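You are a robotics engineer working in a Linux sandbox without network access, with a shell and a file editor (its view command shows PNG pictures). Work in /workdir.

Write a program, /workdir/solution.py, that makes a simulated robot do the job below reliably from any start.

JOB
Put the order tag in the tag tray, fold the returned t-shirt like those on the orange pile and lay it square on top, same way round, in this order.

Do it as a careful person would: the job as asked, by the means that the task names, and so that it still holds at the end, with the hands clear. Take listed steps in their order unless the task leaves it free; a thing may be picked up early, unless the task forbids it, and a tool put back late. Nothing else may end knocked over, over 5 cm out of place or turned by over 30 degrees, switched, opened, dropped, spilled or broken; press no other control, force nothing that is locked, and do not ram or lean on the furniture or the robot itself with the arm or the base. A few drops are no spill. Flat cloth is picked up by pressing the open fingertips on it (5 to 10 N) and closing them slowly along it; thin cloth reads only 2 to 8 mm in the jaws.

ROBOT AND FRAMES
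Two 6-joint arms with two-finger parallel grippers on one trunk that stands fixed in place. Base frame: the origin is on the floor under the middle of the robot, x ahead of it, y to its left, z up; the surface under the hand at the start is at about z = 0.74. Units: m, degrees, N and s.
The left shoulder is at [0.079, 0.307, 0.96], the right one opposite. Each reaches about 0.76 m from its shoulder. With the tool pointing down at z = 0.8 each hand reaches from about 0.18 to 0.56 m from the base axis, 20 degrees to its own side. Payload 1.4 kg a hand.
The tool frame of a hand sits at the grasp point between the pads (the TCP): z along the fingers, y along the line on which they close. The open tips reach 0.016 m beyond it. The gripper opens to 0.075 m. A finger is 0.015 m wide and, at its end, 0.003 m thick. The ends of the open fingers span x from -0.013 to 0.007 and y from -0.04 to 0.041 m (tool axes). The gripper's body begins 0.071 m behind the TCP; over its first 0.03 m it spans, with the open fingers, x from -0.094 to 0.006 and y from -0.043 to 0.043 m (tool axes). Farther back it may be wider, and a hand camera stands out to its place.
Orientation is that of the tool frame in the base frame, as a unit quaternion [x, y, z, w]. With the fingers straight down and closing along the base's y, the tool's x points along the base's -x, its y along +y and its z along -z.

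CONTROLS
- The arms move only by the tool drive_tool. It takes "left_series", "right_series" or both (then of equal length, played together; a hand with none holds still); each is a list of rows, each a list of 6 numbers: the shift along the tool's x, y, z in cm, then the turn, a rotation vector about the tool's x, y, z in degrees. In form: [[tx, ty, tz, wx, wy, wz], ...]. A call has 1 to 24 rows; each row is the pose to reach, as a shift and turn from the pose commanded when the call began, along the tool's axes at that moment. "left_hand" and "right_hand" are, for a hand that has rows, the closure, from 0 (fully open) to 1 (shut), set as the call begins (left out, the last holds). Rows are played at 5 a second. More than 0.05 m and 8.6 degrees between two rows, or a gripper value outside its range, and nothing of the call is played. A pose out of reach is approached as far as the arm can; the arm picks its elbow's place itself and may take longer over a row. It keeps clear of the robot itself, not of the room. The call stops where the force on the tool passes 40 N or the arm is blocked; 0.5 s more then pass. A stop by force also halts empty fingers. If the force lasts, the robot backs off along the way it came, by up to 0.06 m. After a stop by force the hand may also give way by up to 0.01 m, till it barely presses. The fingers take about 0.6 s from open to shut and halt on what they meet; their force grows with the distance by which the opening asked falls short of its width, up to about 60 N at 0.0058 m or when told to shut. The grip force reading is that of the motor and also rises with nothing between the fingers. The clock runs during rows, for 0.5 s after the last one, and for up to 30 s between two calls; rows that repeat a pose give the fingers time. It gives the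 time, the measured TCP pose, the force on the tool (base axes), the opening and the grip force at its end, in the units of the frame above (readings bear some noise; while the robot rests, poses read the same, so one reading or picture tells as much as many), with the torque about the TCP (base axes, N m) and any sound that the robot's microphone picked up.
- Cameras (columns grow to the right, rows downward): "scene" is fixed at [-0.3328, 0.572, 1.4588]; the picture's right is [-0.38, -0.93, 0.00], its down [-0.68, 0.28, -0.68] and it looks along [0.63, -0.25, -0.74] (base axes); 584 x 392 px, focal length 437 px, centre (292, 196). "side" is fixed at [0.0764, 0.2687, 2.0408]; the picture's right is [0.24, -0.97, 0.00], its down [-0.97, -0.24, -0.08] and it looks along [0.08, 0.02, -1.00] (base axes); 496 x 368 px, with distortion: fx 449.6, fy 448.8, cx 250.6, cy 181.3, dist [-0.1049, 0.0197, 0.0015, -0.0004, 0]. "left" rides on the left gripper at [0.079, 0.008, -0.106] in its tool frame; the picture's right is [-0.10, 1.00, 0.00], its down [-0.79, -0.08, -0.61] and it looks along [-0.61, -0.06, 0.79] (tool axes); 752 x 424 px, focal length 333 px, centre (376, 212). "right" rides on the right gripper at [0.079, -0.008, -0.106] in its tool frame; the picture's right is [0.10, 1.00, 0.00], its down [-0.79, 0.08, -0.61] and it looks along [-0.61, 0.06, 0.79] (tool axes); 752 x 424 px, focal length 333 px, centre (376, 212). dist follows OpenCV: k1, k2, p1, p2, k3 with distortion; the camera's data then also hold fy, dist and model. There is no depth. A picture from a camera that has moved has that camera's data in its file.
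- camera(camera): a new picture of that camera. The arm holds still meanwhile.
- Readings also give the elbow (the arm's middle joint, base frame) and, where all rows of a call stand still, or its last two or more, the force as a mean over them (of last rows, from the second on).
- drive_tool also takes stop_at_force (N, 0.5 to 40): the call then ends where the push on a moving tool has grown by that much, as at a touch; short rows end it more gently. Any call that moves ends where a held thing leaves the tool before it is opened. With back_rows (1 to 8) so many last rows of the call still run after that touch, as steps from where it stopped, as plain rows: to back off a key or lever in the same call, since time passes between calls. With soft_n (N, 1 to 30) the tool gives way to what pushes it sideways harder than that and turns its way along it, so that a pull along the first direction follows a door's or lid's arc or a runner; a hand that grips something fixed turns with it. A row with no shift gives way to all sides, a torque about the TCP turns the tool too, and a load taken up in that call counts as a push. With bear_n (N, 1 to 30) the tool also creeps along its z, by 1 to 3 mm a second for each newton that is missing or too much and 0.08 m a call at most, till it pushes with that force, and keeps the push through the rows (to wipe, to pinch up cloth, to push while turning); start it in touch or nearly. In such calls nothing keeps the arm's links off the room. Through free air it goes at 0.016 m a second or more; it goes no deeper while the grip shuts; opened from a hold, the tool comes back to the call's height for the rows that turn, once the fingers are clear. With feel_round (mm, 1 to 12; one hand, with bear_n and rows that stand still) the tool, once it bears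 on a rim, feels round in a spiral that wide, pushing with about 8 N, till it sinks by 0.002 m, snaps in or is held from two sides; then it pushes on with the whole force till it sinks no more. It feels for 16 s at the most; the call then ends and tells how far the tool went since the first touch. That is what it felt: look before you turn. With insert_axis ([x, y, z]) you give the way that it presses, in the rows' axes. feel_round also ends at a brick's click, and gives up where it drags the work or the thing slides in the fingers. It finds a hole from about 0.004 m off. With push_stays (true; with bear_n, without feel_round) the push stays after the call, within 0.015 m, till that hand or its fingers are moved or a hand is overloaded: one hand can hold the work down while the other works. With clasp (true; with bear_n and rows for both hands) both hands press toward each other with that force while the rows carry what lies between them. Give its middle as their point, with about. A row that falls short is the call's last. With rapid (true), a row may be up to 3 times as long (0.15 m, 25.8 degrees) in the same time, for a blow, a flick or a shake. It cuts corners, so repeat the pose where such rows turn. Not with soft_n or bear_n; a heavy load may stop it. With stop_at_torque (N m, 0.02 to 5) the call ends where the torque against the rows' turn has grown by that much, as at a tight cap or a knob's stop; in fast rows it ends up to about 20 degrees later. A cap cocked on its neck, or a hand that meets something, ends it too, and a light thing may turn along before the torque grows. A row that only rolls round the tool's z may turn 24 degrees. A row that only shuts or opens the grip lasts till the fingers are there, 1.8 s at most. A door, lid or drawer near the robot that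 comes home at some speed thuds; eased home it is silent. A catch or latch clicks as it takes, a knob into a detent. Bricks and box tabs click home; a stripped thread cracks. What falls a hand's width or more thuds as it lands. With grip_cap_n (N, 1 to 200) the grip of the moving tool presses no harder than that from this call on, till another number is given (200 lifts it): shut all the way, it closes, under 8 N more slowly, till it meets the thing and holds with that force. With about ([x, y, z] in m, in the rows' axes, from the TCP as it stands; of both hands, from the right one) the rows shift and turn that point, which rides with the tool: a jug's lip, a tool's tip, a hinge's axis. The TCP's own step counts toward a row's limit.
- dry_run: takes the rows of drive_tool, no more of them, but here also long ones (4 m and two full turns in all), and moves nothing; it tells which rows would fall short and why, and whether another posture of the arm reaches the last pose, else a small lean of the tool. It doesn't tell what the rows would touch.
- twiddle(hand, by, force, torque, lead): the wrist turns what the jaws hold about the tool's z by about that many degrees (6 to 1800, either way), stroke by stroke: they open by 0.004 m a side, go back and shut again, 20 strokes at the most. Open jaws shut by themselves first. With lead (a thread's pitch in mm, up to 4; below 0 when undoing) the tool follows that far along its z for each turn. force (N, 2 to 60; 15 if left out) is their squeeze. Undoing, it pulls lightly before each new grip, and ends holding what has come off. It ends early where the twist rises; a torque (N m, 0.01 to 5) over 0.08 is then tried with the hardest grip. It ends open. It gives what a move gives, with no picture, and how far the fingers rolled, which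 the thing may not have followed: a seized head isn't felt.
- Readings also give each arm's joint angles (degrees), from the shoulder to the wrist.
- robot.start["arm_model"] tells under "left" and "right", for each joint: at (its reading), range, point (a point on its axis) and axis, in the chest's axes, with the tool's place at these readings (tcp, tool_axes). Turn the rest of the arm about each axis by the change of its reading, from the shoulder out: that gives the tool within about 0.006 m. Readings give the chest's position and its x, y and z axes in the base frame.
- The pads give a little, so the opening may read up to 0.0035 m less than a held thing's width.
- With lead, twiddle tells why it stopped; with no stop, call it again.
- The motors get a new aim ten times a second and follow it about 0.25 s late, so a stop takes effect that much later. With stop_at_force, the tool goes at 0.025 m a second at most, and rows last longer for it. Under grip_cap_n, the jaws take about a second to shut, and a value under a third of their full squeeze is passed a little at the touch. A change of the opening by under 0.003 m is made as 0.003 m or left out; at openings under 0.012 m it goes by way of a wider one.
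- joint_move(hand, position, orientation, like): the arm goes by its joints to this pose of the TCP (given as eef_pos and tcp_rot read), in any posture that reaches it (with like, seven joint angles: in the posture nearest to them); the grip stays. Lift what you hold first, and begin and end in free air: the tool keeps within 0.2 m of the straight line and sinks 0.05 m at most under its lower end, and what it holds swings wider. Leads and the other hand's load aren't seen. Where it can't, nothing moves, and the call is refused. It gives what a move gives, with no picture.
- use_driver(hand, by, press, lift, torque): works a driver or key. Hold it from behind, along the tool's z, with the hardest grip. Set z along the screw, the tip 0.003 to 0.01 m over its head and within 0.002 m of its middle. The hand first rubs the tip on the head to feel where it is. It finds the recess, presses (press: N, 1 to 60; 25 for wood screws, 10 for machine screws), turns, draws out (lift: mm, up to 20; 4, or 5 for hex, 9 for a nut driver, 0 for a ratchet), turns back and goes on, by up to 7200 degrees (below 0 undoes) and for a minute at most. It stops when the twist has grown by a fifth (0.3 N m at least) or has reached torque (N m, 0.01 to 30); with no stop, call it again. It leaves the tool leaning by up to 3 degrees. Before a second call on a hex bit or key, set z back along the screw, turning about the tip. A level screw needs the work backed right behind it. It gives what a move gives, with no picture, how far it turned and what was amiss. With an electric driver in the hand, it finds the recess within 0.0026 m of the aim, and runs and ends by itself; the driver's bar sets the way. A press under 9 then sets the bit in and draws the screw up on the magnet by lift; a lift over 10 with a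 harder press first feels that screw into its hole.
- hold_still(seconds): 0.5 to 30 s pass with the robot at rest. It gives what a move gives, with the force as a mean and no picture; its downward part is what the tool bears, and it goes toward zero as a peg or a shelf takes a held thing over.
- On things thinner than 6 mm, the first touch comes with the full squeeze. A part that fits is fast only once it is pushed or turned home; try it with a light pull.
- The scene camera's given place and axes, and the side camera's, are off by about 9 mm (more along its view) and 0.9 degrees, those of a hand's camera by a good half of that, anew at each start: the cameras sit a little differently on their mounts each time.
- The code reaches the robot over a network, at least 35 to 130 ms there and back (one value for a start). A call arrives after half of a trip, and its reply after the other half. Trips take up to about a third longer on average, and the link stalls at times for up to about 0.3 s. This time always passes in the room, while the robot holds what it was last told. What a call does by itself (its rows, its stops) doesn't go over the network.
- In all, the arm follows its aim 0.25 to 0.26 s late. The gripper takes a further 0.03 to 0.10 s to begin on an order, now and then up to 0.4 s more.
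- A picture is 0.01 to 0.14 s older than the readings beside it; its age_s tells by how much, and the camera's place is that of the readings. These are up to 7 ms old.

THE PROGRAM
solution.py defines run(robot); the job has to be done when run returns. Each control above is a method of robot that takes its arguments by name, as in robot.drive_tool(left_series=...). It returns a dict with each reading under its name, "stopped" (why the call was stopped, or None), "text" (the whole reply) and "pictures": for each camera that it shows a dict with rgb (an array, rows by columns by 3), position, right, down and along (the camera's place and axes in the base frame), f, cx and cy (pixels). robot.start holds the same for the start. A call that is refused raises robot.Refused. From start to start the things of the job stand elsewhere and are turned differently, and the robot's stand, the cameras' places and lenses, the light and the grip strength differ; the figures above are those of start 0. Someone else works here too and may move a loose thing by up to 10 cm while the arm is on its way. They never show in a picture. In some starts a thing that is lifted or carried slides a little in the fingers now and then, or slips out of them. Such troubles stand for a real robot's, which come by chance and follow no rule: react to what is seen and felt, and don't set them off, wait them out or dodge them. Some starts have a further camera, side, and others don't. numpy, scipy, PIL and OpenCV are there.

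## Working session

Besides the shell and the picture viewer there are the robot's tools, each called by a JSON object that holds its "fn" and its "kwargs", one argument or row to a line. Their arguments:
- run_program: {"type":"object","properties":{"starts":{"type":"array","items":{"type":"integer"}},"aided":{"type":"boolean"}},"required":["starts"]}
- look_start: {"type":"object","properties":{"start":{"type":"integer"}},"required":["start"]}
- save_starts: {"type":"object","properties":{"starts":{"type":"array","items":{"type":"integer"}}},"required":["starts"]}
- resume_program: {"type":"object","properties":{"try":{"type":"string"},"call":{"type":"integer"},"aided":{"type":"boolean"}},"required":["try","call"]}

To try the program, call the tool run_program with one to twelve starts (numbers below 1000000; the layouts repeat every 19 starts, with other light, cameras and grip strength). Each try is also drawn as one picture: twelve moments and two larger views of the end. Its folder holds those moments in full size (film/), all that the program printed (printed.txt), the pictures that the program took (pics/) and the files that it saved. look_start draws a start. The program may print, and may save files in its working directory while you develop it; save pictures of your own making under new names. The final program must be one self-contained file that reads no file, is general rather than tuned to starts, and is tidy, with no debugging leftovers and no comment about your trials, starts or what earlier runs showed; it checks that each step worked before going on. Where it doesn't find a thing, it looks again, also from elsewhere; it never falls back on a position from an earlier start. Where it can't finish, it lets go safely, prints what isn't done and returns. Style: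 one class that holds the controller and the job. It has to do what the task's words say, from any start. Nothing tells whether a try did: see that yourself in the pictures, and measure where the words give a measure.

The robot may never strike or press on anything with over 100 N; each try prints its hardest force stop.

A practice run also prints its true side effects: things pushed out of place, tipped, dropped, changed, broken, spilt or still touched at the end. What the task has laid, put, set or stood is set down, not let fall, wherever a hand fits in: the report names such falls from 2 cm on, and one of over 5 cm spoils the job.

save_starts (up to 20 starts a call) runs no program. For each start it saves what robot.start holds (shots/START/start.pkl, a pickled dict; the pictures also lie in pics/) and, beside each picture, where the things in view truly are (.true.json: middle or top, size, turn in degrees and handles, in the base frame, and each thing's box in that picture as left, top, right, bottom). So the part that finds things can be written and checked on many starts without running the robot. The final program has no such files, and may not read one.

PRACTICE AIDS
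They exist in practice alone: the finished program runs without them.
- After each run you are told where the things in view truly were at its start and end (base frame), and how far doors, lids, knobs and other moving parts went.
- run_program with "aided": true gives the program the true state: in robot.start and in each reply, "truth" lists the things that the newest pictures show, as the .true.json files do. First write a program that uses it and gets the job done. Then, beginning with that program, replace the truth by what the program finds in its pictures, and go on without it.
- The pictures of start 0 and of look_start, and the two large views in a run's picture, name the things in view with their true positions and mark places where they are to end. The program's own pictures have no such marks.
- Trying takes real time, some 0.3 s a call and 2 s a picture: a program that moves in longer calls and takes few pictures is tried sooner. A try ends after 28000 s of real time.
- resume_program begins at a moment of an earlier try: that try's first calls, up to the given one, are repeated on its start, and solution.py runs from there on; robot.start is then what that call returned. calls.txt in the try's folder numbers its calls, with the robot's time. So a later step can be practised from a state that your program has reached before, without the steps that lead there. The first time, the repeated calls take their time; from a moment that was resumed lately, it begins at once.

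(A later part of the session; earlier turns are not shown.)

```bash
cd /workdir; cat src/d_cloth.py
```

```text
    # -------------------------------------------------------- seeing the t-shirt

    def clearance(self, points, things=('tray', 'pile')):
        """How far points are from things."""
        return np.minimum.reduce([np.ones(np.shape(points)[:-1]), *(self.outside(box, points) for box in self.obstacles(things))])

    def room(self, points, things=('tray', 'pile')):
        """How far points are from the table's edge and from things."""
        return np.minimum(-self.outside(self.table, points), self.clearance(points, things))

    def chart(self, views, height=0.005):
        """The t-shirt from above: cells that some picture shows as cloth and none as table."""
        grid = self.grid((-0.1, -0.9), (1.0, 0.8), CELL)
        seen = []
        for view in views:
            labels = view['labels'].copy()
            for thing in ('tray', 'pile'):
                corners = self.solid(thing, self.places[thing])
                corners[:, :2] += 0.12 * (corners[:, :2] - self.places[thing][:2])
                pixels = self.pixels_of(view, corners)
                if np.abs(pixels).max() < 5000:
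                    hidden = cv2.fillConvexPoly(np.zeros_like(labels), cv2.convexHull(pixels.astype(np.int32)), 1)
                    labels[(hidden > 0) & (labels != TABLE)] = OTHER
            seen.append(self.sample(view, labels, grid, height))
        seen = np.array(seen)
        votes, bare = ((seen == CLOTH) | (seen == PRINT)).sum(axis=0), seen == TABLE
        # A view that alone shows much table where the others show cloth is misplaced.
        strays = (bare & (bare.sum(axis=0) == 1) & (votes >= 3)).sum(axis=(1, 2)) * CELL ** 2
        trusted = (strays < 0.003) | (strays < strays.max())
        cloth = (votes > 0) & ~bare[trusted].any(axis=0)
        cloth = self.morph(cloth & (self.outside(self.table, grid) < 0.002), cv2.MORPH_OPEN, 3)
        outlines = self.outlines(self.morph(cloth, cv2.MORPH_CLOSE, 5))
        if not outlines or max(map(cv2.contourArea, outlines)) * CELL ** 2 < 0.003:
            return None
        outline = max(outlines, key=cv2.contourArea)
        mask = cv2.fillPoly(np.zeros(cloth.shape, np.uint8), [outline], 1) > 0
        printed = self.morph(mask, cv2.MORPH_ERODE, 3) & ((seen == PRINT).sum(axis=0) > 0.5 * (seen == CLOTH).sum(axis=0))
        return {'grid': grid, 'mask': mask, 'points': grid[mask], 'print': grid[printed], 'views': views,
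                'outline': grid[outline[:, 1], outline[:, 0]], 'middle': grid[mask].mean(axis=0),
                'area': mask.sum() * CELL ** 2, 'height': height}

    def watch(self, middle, height=0.005):
        """Look at the t-shirt, thought to lie round a place, from several sides."""
        for attempt in range(3):
            views = []
            for hand in HANDS:
                if self.radius(hand, middle) < 0.75 or attempt:
                    for swing, distance in ((-12, 0.36), (12, 0.2)) if hand == 'left' else ((12, 0.36), (-12, 0.2)):
                        views.append(self.peek(hand, self.lookout(hand, middle, swing * (1 + 2 * attempt), distance)))
                self.rest([hand])
            shirt = self.chart(views + [self.shoot(camera) for camera in self.fixed_cameras], height)
            if shirt and (attempt or np.linalg.norm(shirt['middle'] - middle) < 0.2):
                return shirt
            middle = shirt['middle'] if shirt else middle
        raise RuntimeError('the t-shirt is not to be seen')

    @staticmethod
    def tip(shirt, spot):
        """A point of the outline, with the way into the cloth and the share of cloth round it."""
        near = shirt['points'][np.linalg.norm(shirt['points'] - spot, axis=1) < 0.04]
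        inward = near.mean(axis=0) - spot
        return {'at': spot, 'inward': inward / np.linalg.norm(inward), 'cover': len(near) * CELL ** 2 / (np.pi * 0.04 ** 2)}

    def tips(self, shirt):
        """The corners of the outline, sharpest first."""
        found = []
        for tip in sorted((self.tip(shirt, spot) for spot in shirt['outline'][::2]), key=lambda tip: tip['cover']):
            if tip['cover'] < 0.4 and all(np.linalg.norm(tip['at'] - other['at']) > 0.06 for other in found):
                found.append(tip)
        return found

    def edge_near(self, shirt, spot):
        """The point of the cloth's edge that is nearest to a spot, and the way into the cloth there."""
        outline = shirt['outline']
        index = np.linalg.norm(outline - spot, axis=1).argmin()
        piece = outline[np.arange(index - 6, index + 7) % len(outline)]
        middle = piece.mean(axis=0)
        along, inward = np.linalg.svd(piece - middle)[2]
        near = shirt['points'][np.linalg.norm(shirt['points'] - middle, axis=1) < 0.02]
        return middle + along * (along @ (outline[index] - middle)), inward * np.sign(inward @ (near.mean(axis=0) - middle))

    @staticmethod
    def beyond(polygon, points):
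        """How far points lie outside a polygon; negative within it."""
        edges = np.roll(polygon, -1, axis=0) - polygon
        spans = np.asarray(points)[..., None, :] - polygon
        shares = np.clip((spans * edges).sum(axis=-1) / (edges ** 2).sum(axis=-1), 0, 1)
        distances = np.linalg.norm(spans - shares[..., None] * edges, axis=-1).min(axis=-1)
        angles = np.degrees(np.arctan2(spans[..., 1], spans[..., 0]))
        winding = ShirtFolder.wrap(np.roll(angles, -1, axis=-1) - angles).sum(axis=-1)
        return np.where(np.abs(winding) > 180, -distances, distances)

    def fit(self, shirt, polygon, place):
        """The place (x, y, turn), near a given one, at which a pattern's outline best agrees with the cloth's."""
        outline = self.thinned(shirt['outline'], 250)
        terms = [(np.arange(3), lambda place: 1000 * self.beyond(polygon, self.to_local(place, outline)), 0.05)]
        return self.adjust(place, np.array([0.02, 0.02, 5]), terms, np.geomspace(15, 5, 6))

    @staticmethod
    def sun_on(shirt):
        """Where the print is, if most of it shows; else None."""
        return np.median(shirt['print'], axis=0) if len(shirt['print']) * CELL ** 2 > 0.002 else None

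    def recognise(self, shirt):
        """The place of the hem's middle and the way to the collar, for cloth that lies more or less open."""
        step, centre = 4 * CELL, np.array([0.21, 0.0])
        window = self.grid((-0.4, -0.4), (0.405, 0.405), step) + centre
        body = self.beyond(BODY, window) / step
        whole = np.minimum(self.beyond(SHIRT, window) / step, body)
        # Cloth counts for a place within the pattern and against it outside, most of all near the hem's edges.
        worth = np.select([whole > 0, body > 0, window[..., 0] > 0.25], [np.maximum(0.5 - 0.8 * whole, -2), 0.6, 0.7], 1.0)
        worth = (worth - 2 * body * np.exp(-body ** 2 / 4) * (window[..., 0] < 0.18)).astype(np.float32)
        cloth = cv2.resize(shirt['mask'].astype(np.float32), None, fx=0.25, fy=0.25, interpolation=cv2.INTER_AREA)
        spots, sun = shirt['grid'][0, 0] + step * (self.grid((0, 0), cloth.shape, 1) + 0.375), self.sun_on(shirt)
        best = (-np.inf, None)
        for turn in range(0, 360, 6):
            turned = cv2.warpAffine(worth, cv2.getRotationMatrix2D((40, 40), turn, 1), worth.shape,
                                    borderMode=cv2.BORDER_REPLICATE)
            score = cv2.filter2D(cloth, -1, turned, borderType=cv2.BORDER_CONSTANT)
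            if sun is not None:
                misses = np.linalg.norm(spots + self.to_base((0, 0, turn), SHIRT_SUN - centre) - sun, axis=-1)
                score = score + 150 / (1 + (misses / 0.03) ** 2)
            if score.max() > best[0]:
                best = score.max(), np.r_[self.to_base((*spots.reshape(-1, 2)[score.argmax()], turn), -centre), turn]
        return best[1]

    def corners(self, shirt, place):
        """The tips that stand for the hem's ends and the sleeves, in turn round the cloth, each with a cost for doubt."""
        local, found = self.to_local(place, shirt['outline']), []
        for side, part in ((-1, 'hem'), (-1, 'sleeve'), (1, 'sleeve'), (1, 'hem')):
            corner, outward, slack = ((0.0, 0.155), (-1.0, 1.0), 0.025) if part == 'hem' else ((0.31, 0.21), (0.3, 1.0), 0.045)
            index = (local * [1, side] @ outward).argmax()
            doubt = max(0.0, np.linalg.norm(local[index] * [1, side] - corner) / slack - 1)
            found.append({**self.tip(shirt, shirt['outline'][index]), 'part': part, 'doubt': 0.6 * doubt})
        return found

    def realign(self, hand, shirt, spot):
        """How far from its charted place a hand's camera, close by, sees the cloth's edge round a spot."""
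        view = self.shoot(hand)
        table = self.morph(self.morph(view['labels'] == TABLE, cv2.MORPH_OPEN, 3), cv2.MORPH_DILATE, 11)
        edge = np.vstack(self.outlines(self.morph(view['labels'] == CLOTH, cv2.MORPH_OPEN, 5)) + [np.zeros((0, 2), int)])
        rays = self.rays_of(view, edge[table[edge[:, 1], edge[:, 0]]])
        rays = self.thinned(rays[np.linalg.norm(self.on_plane(view, rays, shirt['height']) - spot, axis=1) < 0.1], 80)
        if len(rays) < 20:
            return np.zeros(2)
        # An edge that faces the camera shows its foot, one that faces away its top.
        points = np.array([self.on_plane(view, rays, height) for height in (0.003, shirt['height'] + 0.002)])
        outline = shirt['outline'][::3]
        terms = [(np.arange(2), lambda shift: 1000 * self.beyond(outline, points - shift).min(axis=0), 2 / len(rays))]
        return self.adjust(np.zeros(2), np.full(2, 0.004), terms, np.geomspace(25, 5, 6))

    # ------------------------------------------------------------ handling cloth

    def reach_margin(self, hand, points):
        """Roughly how far within a hand's reach points at the table's height lie."""
        radius = self.radius(hand, points)
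        return np.minimum.reduce([PINCH_REACH - radius, radius - 0.18,
                                  self.outside(MOUNTING_PLATE, points) - 0.075 - 0.35 * np.maximum(radius - 0.45, 0)])

    def pinch_margin(self, hand, points):
        return np.minimum.reduce([self.reach_margin(hand, points), -self.outside(self.table, points) - 0.01,
                                  self.clearance(points) - 0.045])

    def pinch_choices(self, hand, spot, heading):
        """All poses with level fingertips at a spot, best first, each with a cost for leaning and for its heading."""
        if self.room(spot, ['pile']) < 0.008 or self.clearance(spot, ['tray']) < 0.04:
            return []
        azimuth, choices = self.azimuth(hand, spot), []
        for swing, tilt in itertools.product(range(-105, 106, 15), range(-28, 45, 8)):
            axes = self.attitude(azimuth + swing, tilt)
            pose = self.point(spot, 0) - FINGER_TIP * axes[:, 2], axes
            if all(self.reaches(hand, pose[0] + rise * UP, axes) for rise in (-0.004, 0.04)):
                choices.append((abs(self.wrap(azimuth + swing - heading, 180)) + abs(tilt) + 0.1 * abs(swing), pose))
        return sorted(choices, key=lambda choice: choice[0])

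    def best_ways(self, choices):
        """Of each hand's ways, given with their costs, the cheapest that leave the arms room; or None."""
        if not all(choices.values()):
            return None
        if len(choices) == 1:
            return {hand: min(choice, key=lambda option: option[0])[1] for hand, choice in choices.items()}
        left, right = (np.array([[self.balls(hand, pose) for pose in way] for _, way in choices[hand]]) for hand in HANDS)
        gaps = np.array([(np.linalg.norm(balls[:, :, None, :3] - right[:, :, None, :, :3], axis=-1)
                          - balls[:, :, None, 3] - right[:, :, None, :, 3]).min(axis=(1, 2, 3)) for balls in left])
        costs = np.add.outer(*([cost for cost, _ in choices[hand]] for hand in HANDS))
        best = np.unravel_index((costs - 4000 * np.minimum(gaps, 0.04) + 1e4 * (gaps < ARMS_GAP)).argmin(), gaps.shape)
        return {hand: choices[hand][index][1] for hand, index in zip(HANDS, best)} if gaps[best] >= ARMS_GAP else None

    def holding_at(self, hand, tip, axes):
        """The pose with the fingertips at a point that differs least from these axes, or None."""
        least, best = np.inf, None
        for roll in sorted(range(-60, 61, 15), key=abs):
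            pose = abs(roll) < least and (tip, axes @ self.turn(2, roll))
            for _ in range(2):
                pose = pose and self.lean(hand, tip - FINGER_TIP * pose[1][:, 2], pose[1])
            if pose and self.angle_between(pose[1], axes) < least - 3:
                least, best = self.angle_between(pose[1], axes), pose
        return best

    def plan_hold(self, tips, turns, heading):
        """Ways that pinch at each hand's first point and lead the tips through the others, turned as asked; or None."""
        choices = {}
        for hand, points in tips.items():
            choices[hand] = []
            for cost, first in self.pinch_choices(hand, points[0][:2], heading)[:40]:
                way, strain = [first], []
                for tip, turn in zip(points[1:], turns[1:]):
                    way.append(self.holding_at(hand, tip, turn @ first[1]))
                    if way[-1] is None or self.angle_between(way[-1][1], way[-2][1]) > 75:
                        break
                    strain.append(self.angle_between(way[-1][1], turn @ first[1]))
                else:
                    choices[hand].append((cost + np.mean(strain) + strain[-1], way))
        return self.best_ways(choices)

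    def shifted(self, hand, pose, shift):
        """A pose moved by a level shift, and leaned if it then has to."""
        return self.lean(hand, pose[0] + np.r_[shift, 0], pose[1]) or pose

    def hover(self, poses, opening):
        """Take empty hands to poses near each other, one after the other; whether they got there."""
        if len(poses) == 1:
            self.travel(*next(iter(poses.items())), 0.1, opening)
            return True
        second, height = max(itertools.product(HANDS, (0.06, 0.1, 0.16)), key=lambda option: self.gap_on_way(
            option[0], self.way_over(option[0], poses[option[0]], option[1]), poses[self.other(option[0])]))
        self.travel(self.other(second), poses[self.other(second)], 0.1, opening)
        return self.move({second: self.way_over(second, poses[second], height)}, 0.4, opening)

    def touch_down(self, aims, force):
        """Come down on what lies under the fingertips and bear on it."""
        self.move({hand: [(position + 0.014 * UP, axes)] for hand, (position, axes) in aims.items()}, 0.12)
        self.move({hand: [self.correct(hand, (position + 0.005 * UP, axes))] for hand, (position, axes) in aims.items()}, 0.1)
        light = list(aims)
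        for _ in range(4):
            self.move({hand: [self.aimed(hand)] * 3 for hand in light}, bear_n=force)
            light = [hand for hand in light if self.reading[hand + '_wrist_force'][2] < 4]
< truncated lines 239-331 >
... - self.actual('right')[0])

    def hanging_place(self):
        """Where the hands hold the cloth up: ahead of the robot, well over the table."""
        spots = np.c_[np.full(41, 0.44), np.linspace(-0.2, 0.2, 41)]
        return spots[(np.minimum(self.room(spots), 0.16) - 0.1 * np.abs(spots[:, 1])).argmax()]

    def plan_lift(self, poses, centre):
        """Waypoints that raise two pinches and turn them square to the robot without the arms' meeting; or None."""
        left, right = (poses[hand][0][:2] for hand in HANDS)
        middle, facing = (left + right) / 2, self.wrap(self.bearing(left - right) - 90)
        width, high, best = max(0.22, np.linalg.norm(left - right) - 0.02), self.hanging_place(), (ARMS_GAP, None)
        for turns, heights in (((0.8, 0.45), (0.22, 0.38)), ((0.6, 0.25), (0.14, 0.3)), ((0.55, 0.1), (0.07, 0.15))):
            steps = [self.pair((middle + centre) / 2, turns[0] * facing, width, heights[0]),
                     self.pair((centre + high) / 2, turns[1] * facing, width, heights[1]),
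                     self.pair(high, 0.0, width, HANG_HEIGHT)]
            ways = {hand: [(position, axes), self.lean(hand, position + 0.04 * UP, axes),
                           *(step[hand] for step in steps if all(step.values()))] for hand, (position, axes) in poses.items()}
            gap = all(steps[-1].values()) and min(self.least_gap(ways), 0.04)
            if gap > best[0]:
                best = gap, {hand: way[1:] for hand, way in ways.items()}
        return best[1]

    def lift_and_stretch(self, ways):
        """Raise both pinches, part them till the cloth is taut and shake it; the taut width, or None if it slipped."""
        high, width = self.hanging_place(), np.linalg.norm(ways['left'][-1][0] - ways['right'][-1][0])
        if not self.move(ways):
            return None
        while width - self.hands_apart() < 0.015:
            width += 0.035
            if width > 0.6 or not self.move_pair([(high, 0.0, width, HANG_HEIGHT)]):
                return None
        width = self.hands_apart() - 0.012
        shaken = self.move_pair([(high, 0.0, width, HANG_HEIGHT - dip) for dip in (0, 0.09, 0, 0.09, 0, 0)], speed=0.6)
        return width if shaken and all(map(self.has_cloth, HANDS)) else None

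    def best_lay(self, facings, rate):
        """The best rating of a lay and its end (x, y, facing); rate gets a function from the lay's frame to the base's."""
        ends = self.grid((0.1, -0.5), (0.72, 0.5), 0.01).reshape(-1, 2)
        scores = np.array([rate(lambda ahead, across: ends + self.to_base((0, 0, facing), (ahead, across)), facing)
                           - 1e-4 * abs(facing) for facing in facings])
        facing, end = np.unravel_index(scores.argmax(), scores.shape)
        return scores.max(), np.array([*ends[end], facings[facing]])

    def plan_lay(self, width, depth, margin=0.02, hem=None):
        """Where the hands end that lay cloth ahead of them, or behind them, so that its far tips can be pinched next;
        or the hem's ends, if the hem hangs from a hand."""
        covered = [(ahead, across * (0.02 + (width + ahead / depth * (0.33 - width)) / 2))
                   for ahead in np.linspace(0, depth, 5) for across in np.linspace(-1, 1, 7)]
        if hem is None:
            wanted = [(hand, depth - 0.01, side * 0.135) for hand, side in SIDES.items()]
            covered += [(-0.035, across) for across in (-0.1, 0.1)]
        else:
            across = SIDES[hem] * (width / 2 - 0.01)
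            wanted = [(hem, max(depth - 0.04, 0), across), (self.other(hem), min(depth + 0.04, 0), across)]
            covered += [(share * depth, -SIDES[hem] * (width / 2 + 0.08)) for share in (0.25, 0.5, 0.75)]

        def rate(at, facing):
            room = np.minimum.reduce([self.room(at(*spot)) for spot in covered])
            ends = {hand: at(0, side * width / 2) for hand, side in SIDES.items()}
            inside = np.minimum(*(-self.outside(self.table, end) - margin for end in ends.values()))
            reach = np.minimum.reduce([part for hand, side in SIDES.items() for part in (
                self.reach_margin(hand, ends[hand]) + 0.02 * (depth < 0),
                HIGH_REACH - self.radius(hand, at(depth, side * width / 2)))])
            onward = np.minimum(*(self.pinch_margin(hand, at(ahead, across)) for hand, ahead, across in wanted))
            return (np.minimum(room, 0.03) + 5 * np.minimum(room + 0.025, 0) + np.minimum(inside, 0.0) + 8 * np.minimum(reach, 0.0)
                    + 0.5 * np.minimum(onward, 0.04) + 2 * np.minimum(onward, 0.0) + 0.1 * np.minimum(room, onward)
                    + 5e-4 * SIDES.get(hem, 0) * facing)
        return self.best_lay(np.arange(-30.0, 31.0, 5.0), rate)[1]

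    def plan_final_lay(self, things=('tray', 'pile')):
        """A rating of the best lay for folding, by the hem and with the collar towards the robot, and its end."""
        def rate(at, _):
            def least(measure, alongs, acrosses):
                return np.minimum.reduce([measure(at(-along, across)) for along in alongs for across in acrosses])

            def inside(points):
                return -self.outside(self.table, points)

            def within(reach, along, across):
                return np.minimum(*(reach - self.radius(hand, at(-along, side * across)) for hand, side in SIDES.items()))

            def clear(points):
                return self.clearance(points, things)
            body = least(clear, np.linspace(-0.02, 0.38, 6), np.linspace(-0.157, 0.157, 5)) - 0.045
            sleeves = (0.23, 0.31), (-0.22, 0.22)
            lying = np.minimum(least(inside, (0, 0.38), (-0.09, 0.09)) - 0.015, least(inside, (0.32,), (0,)) - 0.07)
            near = least(lambda points: self.outside(MOUNTING_PLATE, points) - 0.05, (0.41,), (-0.075, 0.075))
            # The hands have to reach the hem's ends, the end of the half fold, and the pile before the fold.
            far = np.minimum(within(PINCH_REACH, 0.005, 0.146), within(0.667, -0.035, 0.08))
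            needs = np.minimum(far + 0.025, 0) + np.minimum(within(0.545, 0.445, 0.08), 0) + np.minimum(near, 0)
            return (2 * needs + np.minimum(body, 0) + np.minimum(lying, 0) + 0.15 * np.minimum(far, 0.03)
                    + 0.3 * np.minimum(least(clear, *sleeves) - 0.02, 0) + 0.15 * np.minimum(least(inside, *sleeves) - 0.02, 0)
                    + 0.1 * np.minimum(np.minimum(near, lying), 0.04))
        return self.best_lay(np.arange(-45.0, 46.0, 5.0), rate)

    @staticmethod
    def descent(run, length):
        """Distances from the end and heights by which a hand lays down cloth that hangs from it."""
        return [(run, length + 0.02), *np.linspace((run - 0.012, min(run, length) - 0.01), (0.025, 0.028), 6), (0.0, 0.02)]

    def lay_out(self, width, end, depth):
        """Lay the hanging cloth so that it ends ahead of the hands by a depth, or behind them if that is negative."""
        way, length = np.sign(depth) * self.direction(end[2]), abs(depth)
        run = max([run for run in np.arange(0.1, length + 0.02, 0.01)
                   if all(pose for height in (length + 0.02, HANG_HEIGHT - 0.04)
                          for pose in self.pair(end[:2] + (run + 0.01) * way, end[2], width, height).values())], default=0.1)
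        if not self.move_pair([(end[:2] + run * way, end[2], width, HANG_HEIGHT - 0.04)], speed=0.15):
            return False
        self.call('hold_still', seconds=1.0)
        if not self.move_pair([(end[:2] + along * way, end[2], width, height) for along, height in self.descent(run, length)],
                              speed=0.18):
            return False
        self.let_go(HANDS, {hand: [self.shifted(hand, self.aimed(hand), -0.025 * way)] for hand in HANDS})
        return True

    def holds(self, shirt, place, tried):
        """Ways to hold the t-shirt by two tips, most promising first: the tips, the kind of hold and how to lay it."""
        options = [(5 - 3 * min(np.linalg.norm(left['at'] - right['at']), 0.3) + left['cover'] + right['cover'],
                    (left, right), 'any') for left, right in itertools.permutations(self.tips(shirt), 2)]
        corners = self.corners(shirt, place) if shirt['area'] > HEAP_AREA else []
        face_up = self.sun_on(shirt) is not None
        for index, step in itertools.product(range(len(corners)), (1, -1)):
            left, right = corners[index], corners[(index + step) % 4]
            # Taken clockwise, the side that lies on top hangs towards the robot.
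            kind = left['part'], right['part'], (step == -1) != face_up
            lays = max(LAYS_LEFT.get(kind, 2.6), 1.6 * face_up)
            again = 2 * (tried[-1:] == [kind]) + 0.1 * tried.count(kind)
            options.append((lays + again + left['doubt'] + right['doubt'], (left, right), kind))
        ranked = []
        for cost, (left, right), kind in options:
            across = self.wrap(self.bearing(left['at'] - right['at']) - 90)
            if abs(across) < 115 and np.linalg.norm(left['at'] - right['at']) > 0.16:
                ranked.append((cost + 0.3 * (across / 90) ** 2 + 0.15 * self.chance.random(), (left, right), across, kind))
        return [option[1:] for option in sorted(ranked, key=lambda option: option[0])]

    def plan_grasp(self, shirt, place, tried):
        """The best hold that the hands can take: its kind, the poses for pinching and the way up; or None."""
        insets = (0.022, 0.034, 0.046) if self.sun_on(shirt) is None else (0.022, 0.034, 0.046, 0.06, 0.075)
        for tips, across, kind in self.holds(shirt, place, tried):
            choices = {}
            for hand, tip in zip(HANDS, tips):
                spots = (tip['at'] + inset * tip['inward'] for inset in insets)
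                choices[hand] = next(filter(None, (self.pinch_choices(hand, spot, 0.5 * across) for spot in spots)), [])
            ways = self.best_ways({hand: [(cost, [pose]) for cost, pose in choice] for hand, choice in choices.items()})
            poses = ways and {hand: way[0] for hand, way in ways.items()}
            lift = poses and self.plan_lift(poses, shirt['middle'])
            if lift:
                return kind, poses, lift
        return None

    def trail(self, hand, way):
        """Lead the hand that holds the cloth along a way, then lay the cloth in a line where both can take its ends."""
        middles = self.grid((0.15, -0.5), (0.65, 0.5), 0.02).reshape(-1, 2)
        best = (-np.inf, None)
        for angle in np.arange(20.0, 161.0, 10.0):
            half = 0.2 * self.direction(angle)
            room = np.minimum.reduce([self.room(middles + share * half) for share in np.linspace(-1, 1, 9)]) - 0.08
            reach = np.minimum(self.pinch_margin('left', middles + half), self.pinch_margin('right', middles - half))
            score = (np.minimum(room, 0.05) + 3 * np.minimum(room, 0) + 2 * np.minimum(reach, 0.08)
                     - 1e-4 * abs(angle - 90) - 0.05 * np.abs(middles[:, 1]))
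            if score.max() > best[0]:
                best = score.max(), (middles[score.argmax()] - half, middles[score.argmax()] + half)
        start, end = best[1] if hand == 'left' else best[1][::-1]
        way = [*way, (start, 0.52), *((end + share * (start - end), 0.025 + 0.45 * share ** 0.9) for share in np.linspace(1, 0, 7))]
        self.move({hand: [pose for pose in (self.stance(hand, self.point(*step)) for step in way) if pose]})
        self.let_go([hand])

    def fetch(self, shirt):
        """Lift the t-shirt with one hand, by a tip if one can be had, and lay it before both."""
        tips = [tip['at'] + 0.022 * tip['inward'] for tip in self.tips(shirt)]
        for spot in [*self.chance.permutation(tips), *self.chance.permutation(shirt['points'])[:100]]:
            hand = self.nearer_hand(spot)
            choices = self.pinch_margin(hand, spot) > 0 and self.pinch_choices(hand, spot, self.azimuth(hand, spot))
            if choices:
                if self.pinch({hand: choices[0][1]}, shirt):
                    self.trail(hand, [(spot, 0.07), ((spot + shirt['middle']) / 2, 0.25), (shirt['middle'], 0.45)])
                return
        raise RuntimeError('the t-shirt is out of reach')

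    def lies_flat(self, shirt, place, tolerance):
        """Whether the t-shirt lies face down with its collar towards the robot and its body spread out."""
        local = self.to_local(place, shirt['outline'])
        body = (local[:, 0] < 0.2) | (np.abs(local[:, 1]) < 0.1)
        pattern = self.grid((0, -0.24), (0.44, 0.24), 0.01)
        on_table = np.mean(self.outside(self.table, self.to_base(place, pattern[self.beyond(SHIRT, pattern) < 0])) < 0)
        return (np.percentile(np.abs(self.beyond(SHIRT, local[body])), 90) < tolerance
                and shirt['area'] > (0.15 - 1.6 * tolerance) * on_table
                and abs(self.wrap(place[2])) > 120 and len(shirt['print']) * CELL ** 2 < 0.0008)

    def shake_out(self, shirt, place, tried):
        """Lift the t-shirt and lay it again, more open than it was; whether that was the lay for folding."""
        grasp = self.plan_grasp(shirt, place, tried)
        if grasp is None:
            self.fetch(shirt)
            return False
        kind, poses, lift = grasp
        tried.append(kind)
        width = self.pinch(poses, shirt) and self.lift_and_stretch(lift)
        if not width:
            return False
        if kind == ('hem', 'hem', True) and width < 0.335:
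            return self.lay_out(width, self.plan_final_lay()[1], -0.42)
        if kind != 'any' and kind[0] != kind[1] and 0.3 < width < 0.42:
            # Held by a side, it is laid face up, so that the hem's ends then come into the proper hands.
            depth = 0.34 if kind[2] else -0.34
            self.lay_out(width, self.plan_lay(width, depth, hem=HANDS[kind.index('hem')]), depth)
        else:
            # Only after a lay by the sleeves, face down, do the far tips matter more than the near ones.
            margin = 0.02 if kind == ('sleeve', 'sleeve', False) else 0.09
            depth = 0.33 if shirt['area'] > HEAP_AREA else 0.25
            width = min(width, LAY_WIDTH)
            self.lay_out(width, self.plan_lay(width, depth, margin), depth)
        return False

    def spread(self, shirt):
        """Lay the t-shirt flat, face down, with its collar towards the robot; its chart and its place."""
        tried, place = [], self.recognise(shirt)
        for tolerance, _ in zip(np.linspace(0.009, 0.022, MOST_LAYS // 2), self.lays):
            final = self.shake_out(shirt, place, tried)
            if any(self.holding.values()):
                self.set_down()
            shirt = self.watch(self.hanging_place())
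            place = self.recognise(shirt)
            if final and self.lies_flat(shirt, self.fit(shirt, SHIRT, place), tolerance):
                return shirt, self.fit(shirt, SHIRT, place)
        raise RuntimeError('the t-shirt is not spread out')
```

```bash
cd /workdir; cat src/e_fold.py
```

```text
    # ------------------------------------------------------------------- folding

    def plan_fold(self, spots, goals, onward, rest, arch, splay=0.0):
        """Waypoints that turn the cloth over, in an arch from spots to goals, and end with a stroke onward; or None."""
        shares, lifts = np.array([0, 0.04, 0.2, 0.4, 0.6, 0.8, 1]), arch * np.array([0, 0.22, 0.66, 1, 1, 0.6, 0])
        for angle in (45, 20, 0):
            tips = {}
            for hand, spot in spots.items():
                run, low = goals[hand] - spot, rest + angle / 6000
                tips[hand] = [self.point(spot + share * run, lift * np.linalg.norm(run) + share * low)
                              for share, lift in zip(shares, lifts)]
                tips[hand].append(self.point(goals[hand] + 0.03 * self.direction(onward + SIDES[hand] * splay), low))
            turns = [self.turn(2, onward) @ self.turn(1, share * angle) @ self.turn(2, -onward) for share in (*shares, 1)]
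            ways = self.plan_hold(tips, turns, onward + 90)
            if ways:
                return ways
        return None

    def fold_over(self, ways, shirt, opening, tries):
        """Pinch the cloth, turn it over if all its layers are held, and stroke its end flat on letting go."""
        shifts = self.pinch({hand: way[0] for hand, way in ways.items()}, shirt, opening, tries)
        held = shifts and min(map(self.grip_width, ways)) > 0.0012
        if held:
            ways = {hand: [(position + np.r_[np.clip(shifts[hand], -0.008, 0.008), 0], axes) for position, axes in way]
                    for hand, way in ways.items()}
            held = self.move({hand: way[1:-1] for hand, way in ways.items()}, 0.15)
        self.let_go(ways, held and {hand: way[-1:] for hand, way in ways.items()}, 0.02)

    def mirrored(self, shirt, place, side, along, inset):
        """The spot to pinch by a side's edge, at a distance from the hem, and where it goes to fold the side in."""
        local = self.to_local(place, shirt['outline'])
        near = local[np.abs(local[:, 0] - along) < 0.006]
        edge, inward = self.edge_near(shirt, self.to_base(place, near[(side * near[:, 1]).argmax()]))
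        along, across = self.to_local(place, edge) * [1, side]
        inset += np.clip(0.012 - self.room(edge, ()), 0, 0.014)
        # A long flap pulls its crease inward, a short one springs back.
        crease = FOLD_AT + np.interp(across, (0.12, 0.155, 0.19), (-0.012, 0.001, 0.011))
        return edge + inset * inward, self.to_base(place, (along, side * (2 * crease - across + inset + 0.003)))

    def flaps(self, shirt, place, side, inset):
        """The hem's end and the sleeve, as far as they stick out on a side: for each, the moves that would fold it in."""
        along, across = (self.to_local(place, shirt['points']) * [1, side]).T
        hem, found = np.percentile(along, 0.5), []
        if across[along < hem + 0.06].max() > FOLD_AT + 0.028:
            found.append([self.mirrored(shirt, place, side, hem + up, inset) for up in (0.025, 0.045, 0.07)])
        along, across = along[along > hem + 0.06], across[along > hem + 0.06]
        if across.max() > FOLD_AT + 0.028:
            widest = along[across > across.max() - 0.03].mean()
            found.append([self.mirrored(shirt, place, side, max(widest - down, hem + 0.03), inset) for down in (0, 0.02, 0.04)])
        return found

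    def fold_flaps(self, shirt, flaps, onward, together):
        """Fold in a side's flaps, both at once if that is asked for and the hands reach them; False if they reach none."""
        choices = [dict(zip(hands, (flaps[0][hem], flaps[1][sleeve])))
                   for hem, sleeve in ((0, 0), (1, 0), (0, 1), (1, 1), (2, 0), (1, 2)) for hands in (HANDS, HANDS[::-1])
                   if together and len(flaps) == 2]
        choices = [choice for choice in choices if all(self.radius(hand, move[0]) < 0.66 for hand, move in choice.items())]
        choices += [{hand: move} for flap in flaps for move in flap
                    for hand in sorted(HANDS, key=lambda hand: self.radius(hand, move[0]))]
        for choice in choices:
            ways = self.plan_fold(*({hand: move[part] for hand, move in choice.items()} for part in (0, 1)),
                                  onward, 0.014, 0.42)
            if ways:
                self.fold_over(ways, shirt, 0.03, 2)
                return True
        return False

    def fold_sides(self, shirt, place):
        """Fold in both sides till only a strip is left; its chart."""
        for side in (1, -1):
            for attempt in itertools.count():
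                flaps = self.flaps(shirt, place, side, 0.013 + 0.002 * min(attempt, 3))
                if not flaps:
                    break
                if attempt == 5 or not self.fold_flaps(shirt, flaps, place[2] - 90 * side, attempt == 0):
                    raise RuntimeError('a side of the t-shirt is not folded in')
                shirt = self.watch(shirt['middle'])
            place = self.fit(shirt, ONE_SIDE_IN, place)
        return shirt

    def corner_spots(self, shirt, place, inset, margin):
        """For each hand, a spot near its corner at the folded t-shirt's near end, to which a place's x axis points."""
        local, spots = self.to_local(place, shirt['points']), {}
        for hand, side in zip(HANDS, (-1, 1)):
            tail = local[local[:, 0] > np.percentile(local[:, 0], 99) - 0.06]
            across = side * (np.percentile(side * tail[:, 1], 97) - margin)
            along = local[np.abs(local[:, 1] - across) < 0.005, 0].max() - inset
            spots[hand] = self.to_base(place, (along, across))
        return spots

    def fold_half(self, shirt, place, attempt):
        """Bring the shoulders over to the hem, taut between both hands; with each attempt they pinch farther in."""
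        for ease in (0, 0.006, 0.012, 0.024, 0.036):
            spots = self.corner_spots(shirt, place, 0.018 + 0.002 * attempt + ease, 0.019 + 0.006 * attempt)
            span = 2 * HALF_FOLD_AT + min(ease, 0.012)
            goals = {hand: self.to_base(place, self.to_local(place, spot) * [-1, 1.13] + [span, 0]) for hand, spot in spots.items()}
            ways = self.plan_fold(spots, goals, place[2] + 180, 0.025, 0.3, 15)
            if ways:
                self.fold_over(ways, shirt, 0.03 + 0.003 * attempt, 1)
                return
        raise RuntimeError('the shoulders of the t-shirt are out of reach')

    def fit_box(self, shirt, place, size):
        """The rectangle (x, y, turn, length, width) that agrees best with the folded t-shirt's outline."""
        outline = self.thinned(shirt['outline'], 250)
        terms = [(np.arange(5), lambda box: 1000 * self.outside(box, outline), 0.05)]
        return self.adjust([*shirt['middle'], place[2], *size[:2]], np.array([0.02, 0.02, 8, 0.03, 0.03]), terms,
                           np.geomspace(40, 6, 10))

    def is_neat(self, shirt, packet):
        """Whether the folded t-shirt is a rectangle of the pile's size, with its print in the middle on top."""
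        sun, (along, across) = self.sun_on(shirt), self.to_local(packet, shirt['outline']).T
        # The collar's two points stand out of any rectangle.
        excess = self.outside(packet, shirt['outline']) - 0.009 * ((along > 0) & (np.abs(across) < 0.08))
        return (np.abs(packet[3:5] - PACKET[:2]).max() < 0.02 + self.leniency
                and np.percentile(excess, 99) < 0.012 + self.leniency
                and sun is not None and abs(self.to_local(packet, sun)[1]) < 0.022 + self.leniency)

    def fold(self, shirt, place):
        """Fold the spread t-shirt; its chart, and its rectangle with the collar towards x."""
        shirt = self.fold_sides(shirt, place)
        for attempt in range(4):
            place = self.fit(shirt, STRIP, place)
            misfit = np.percentile(np.abs(self.beyond(STRIP, self.to_local(place, shirt['outline']))), 80)
            if misfit > 0.02 + self.leniency or shirt['area'] < 0.055:
                break
            self.fold_half(shirt, place, attempt)
            shirt = self.watch(self.to_base(place, (0.08, 0)), 0.012)
            packet = self.fit_box(shirt, (0, 0, self.wrap(place[2] + 180)), PACKET)
            if self.is_neat(shirt, packet):
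                return shirt, packet
        raise RuntimeError('the t-shirt is not folded neatly')
```

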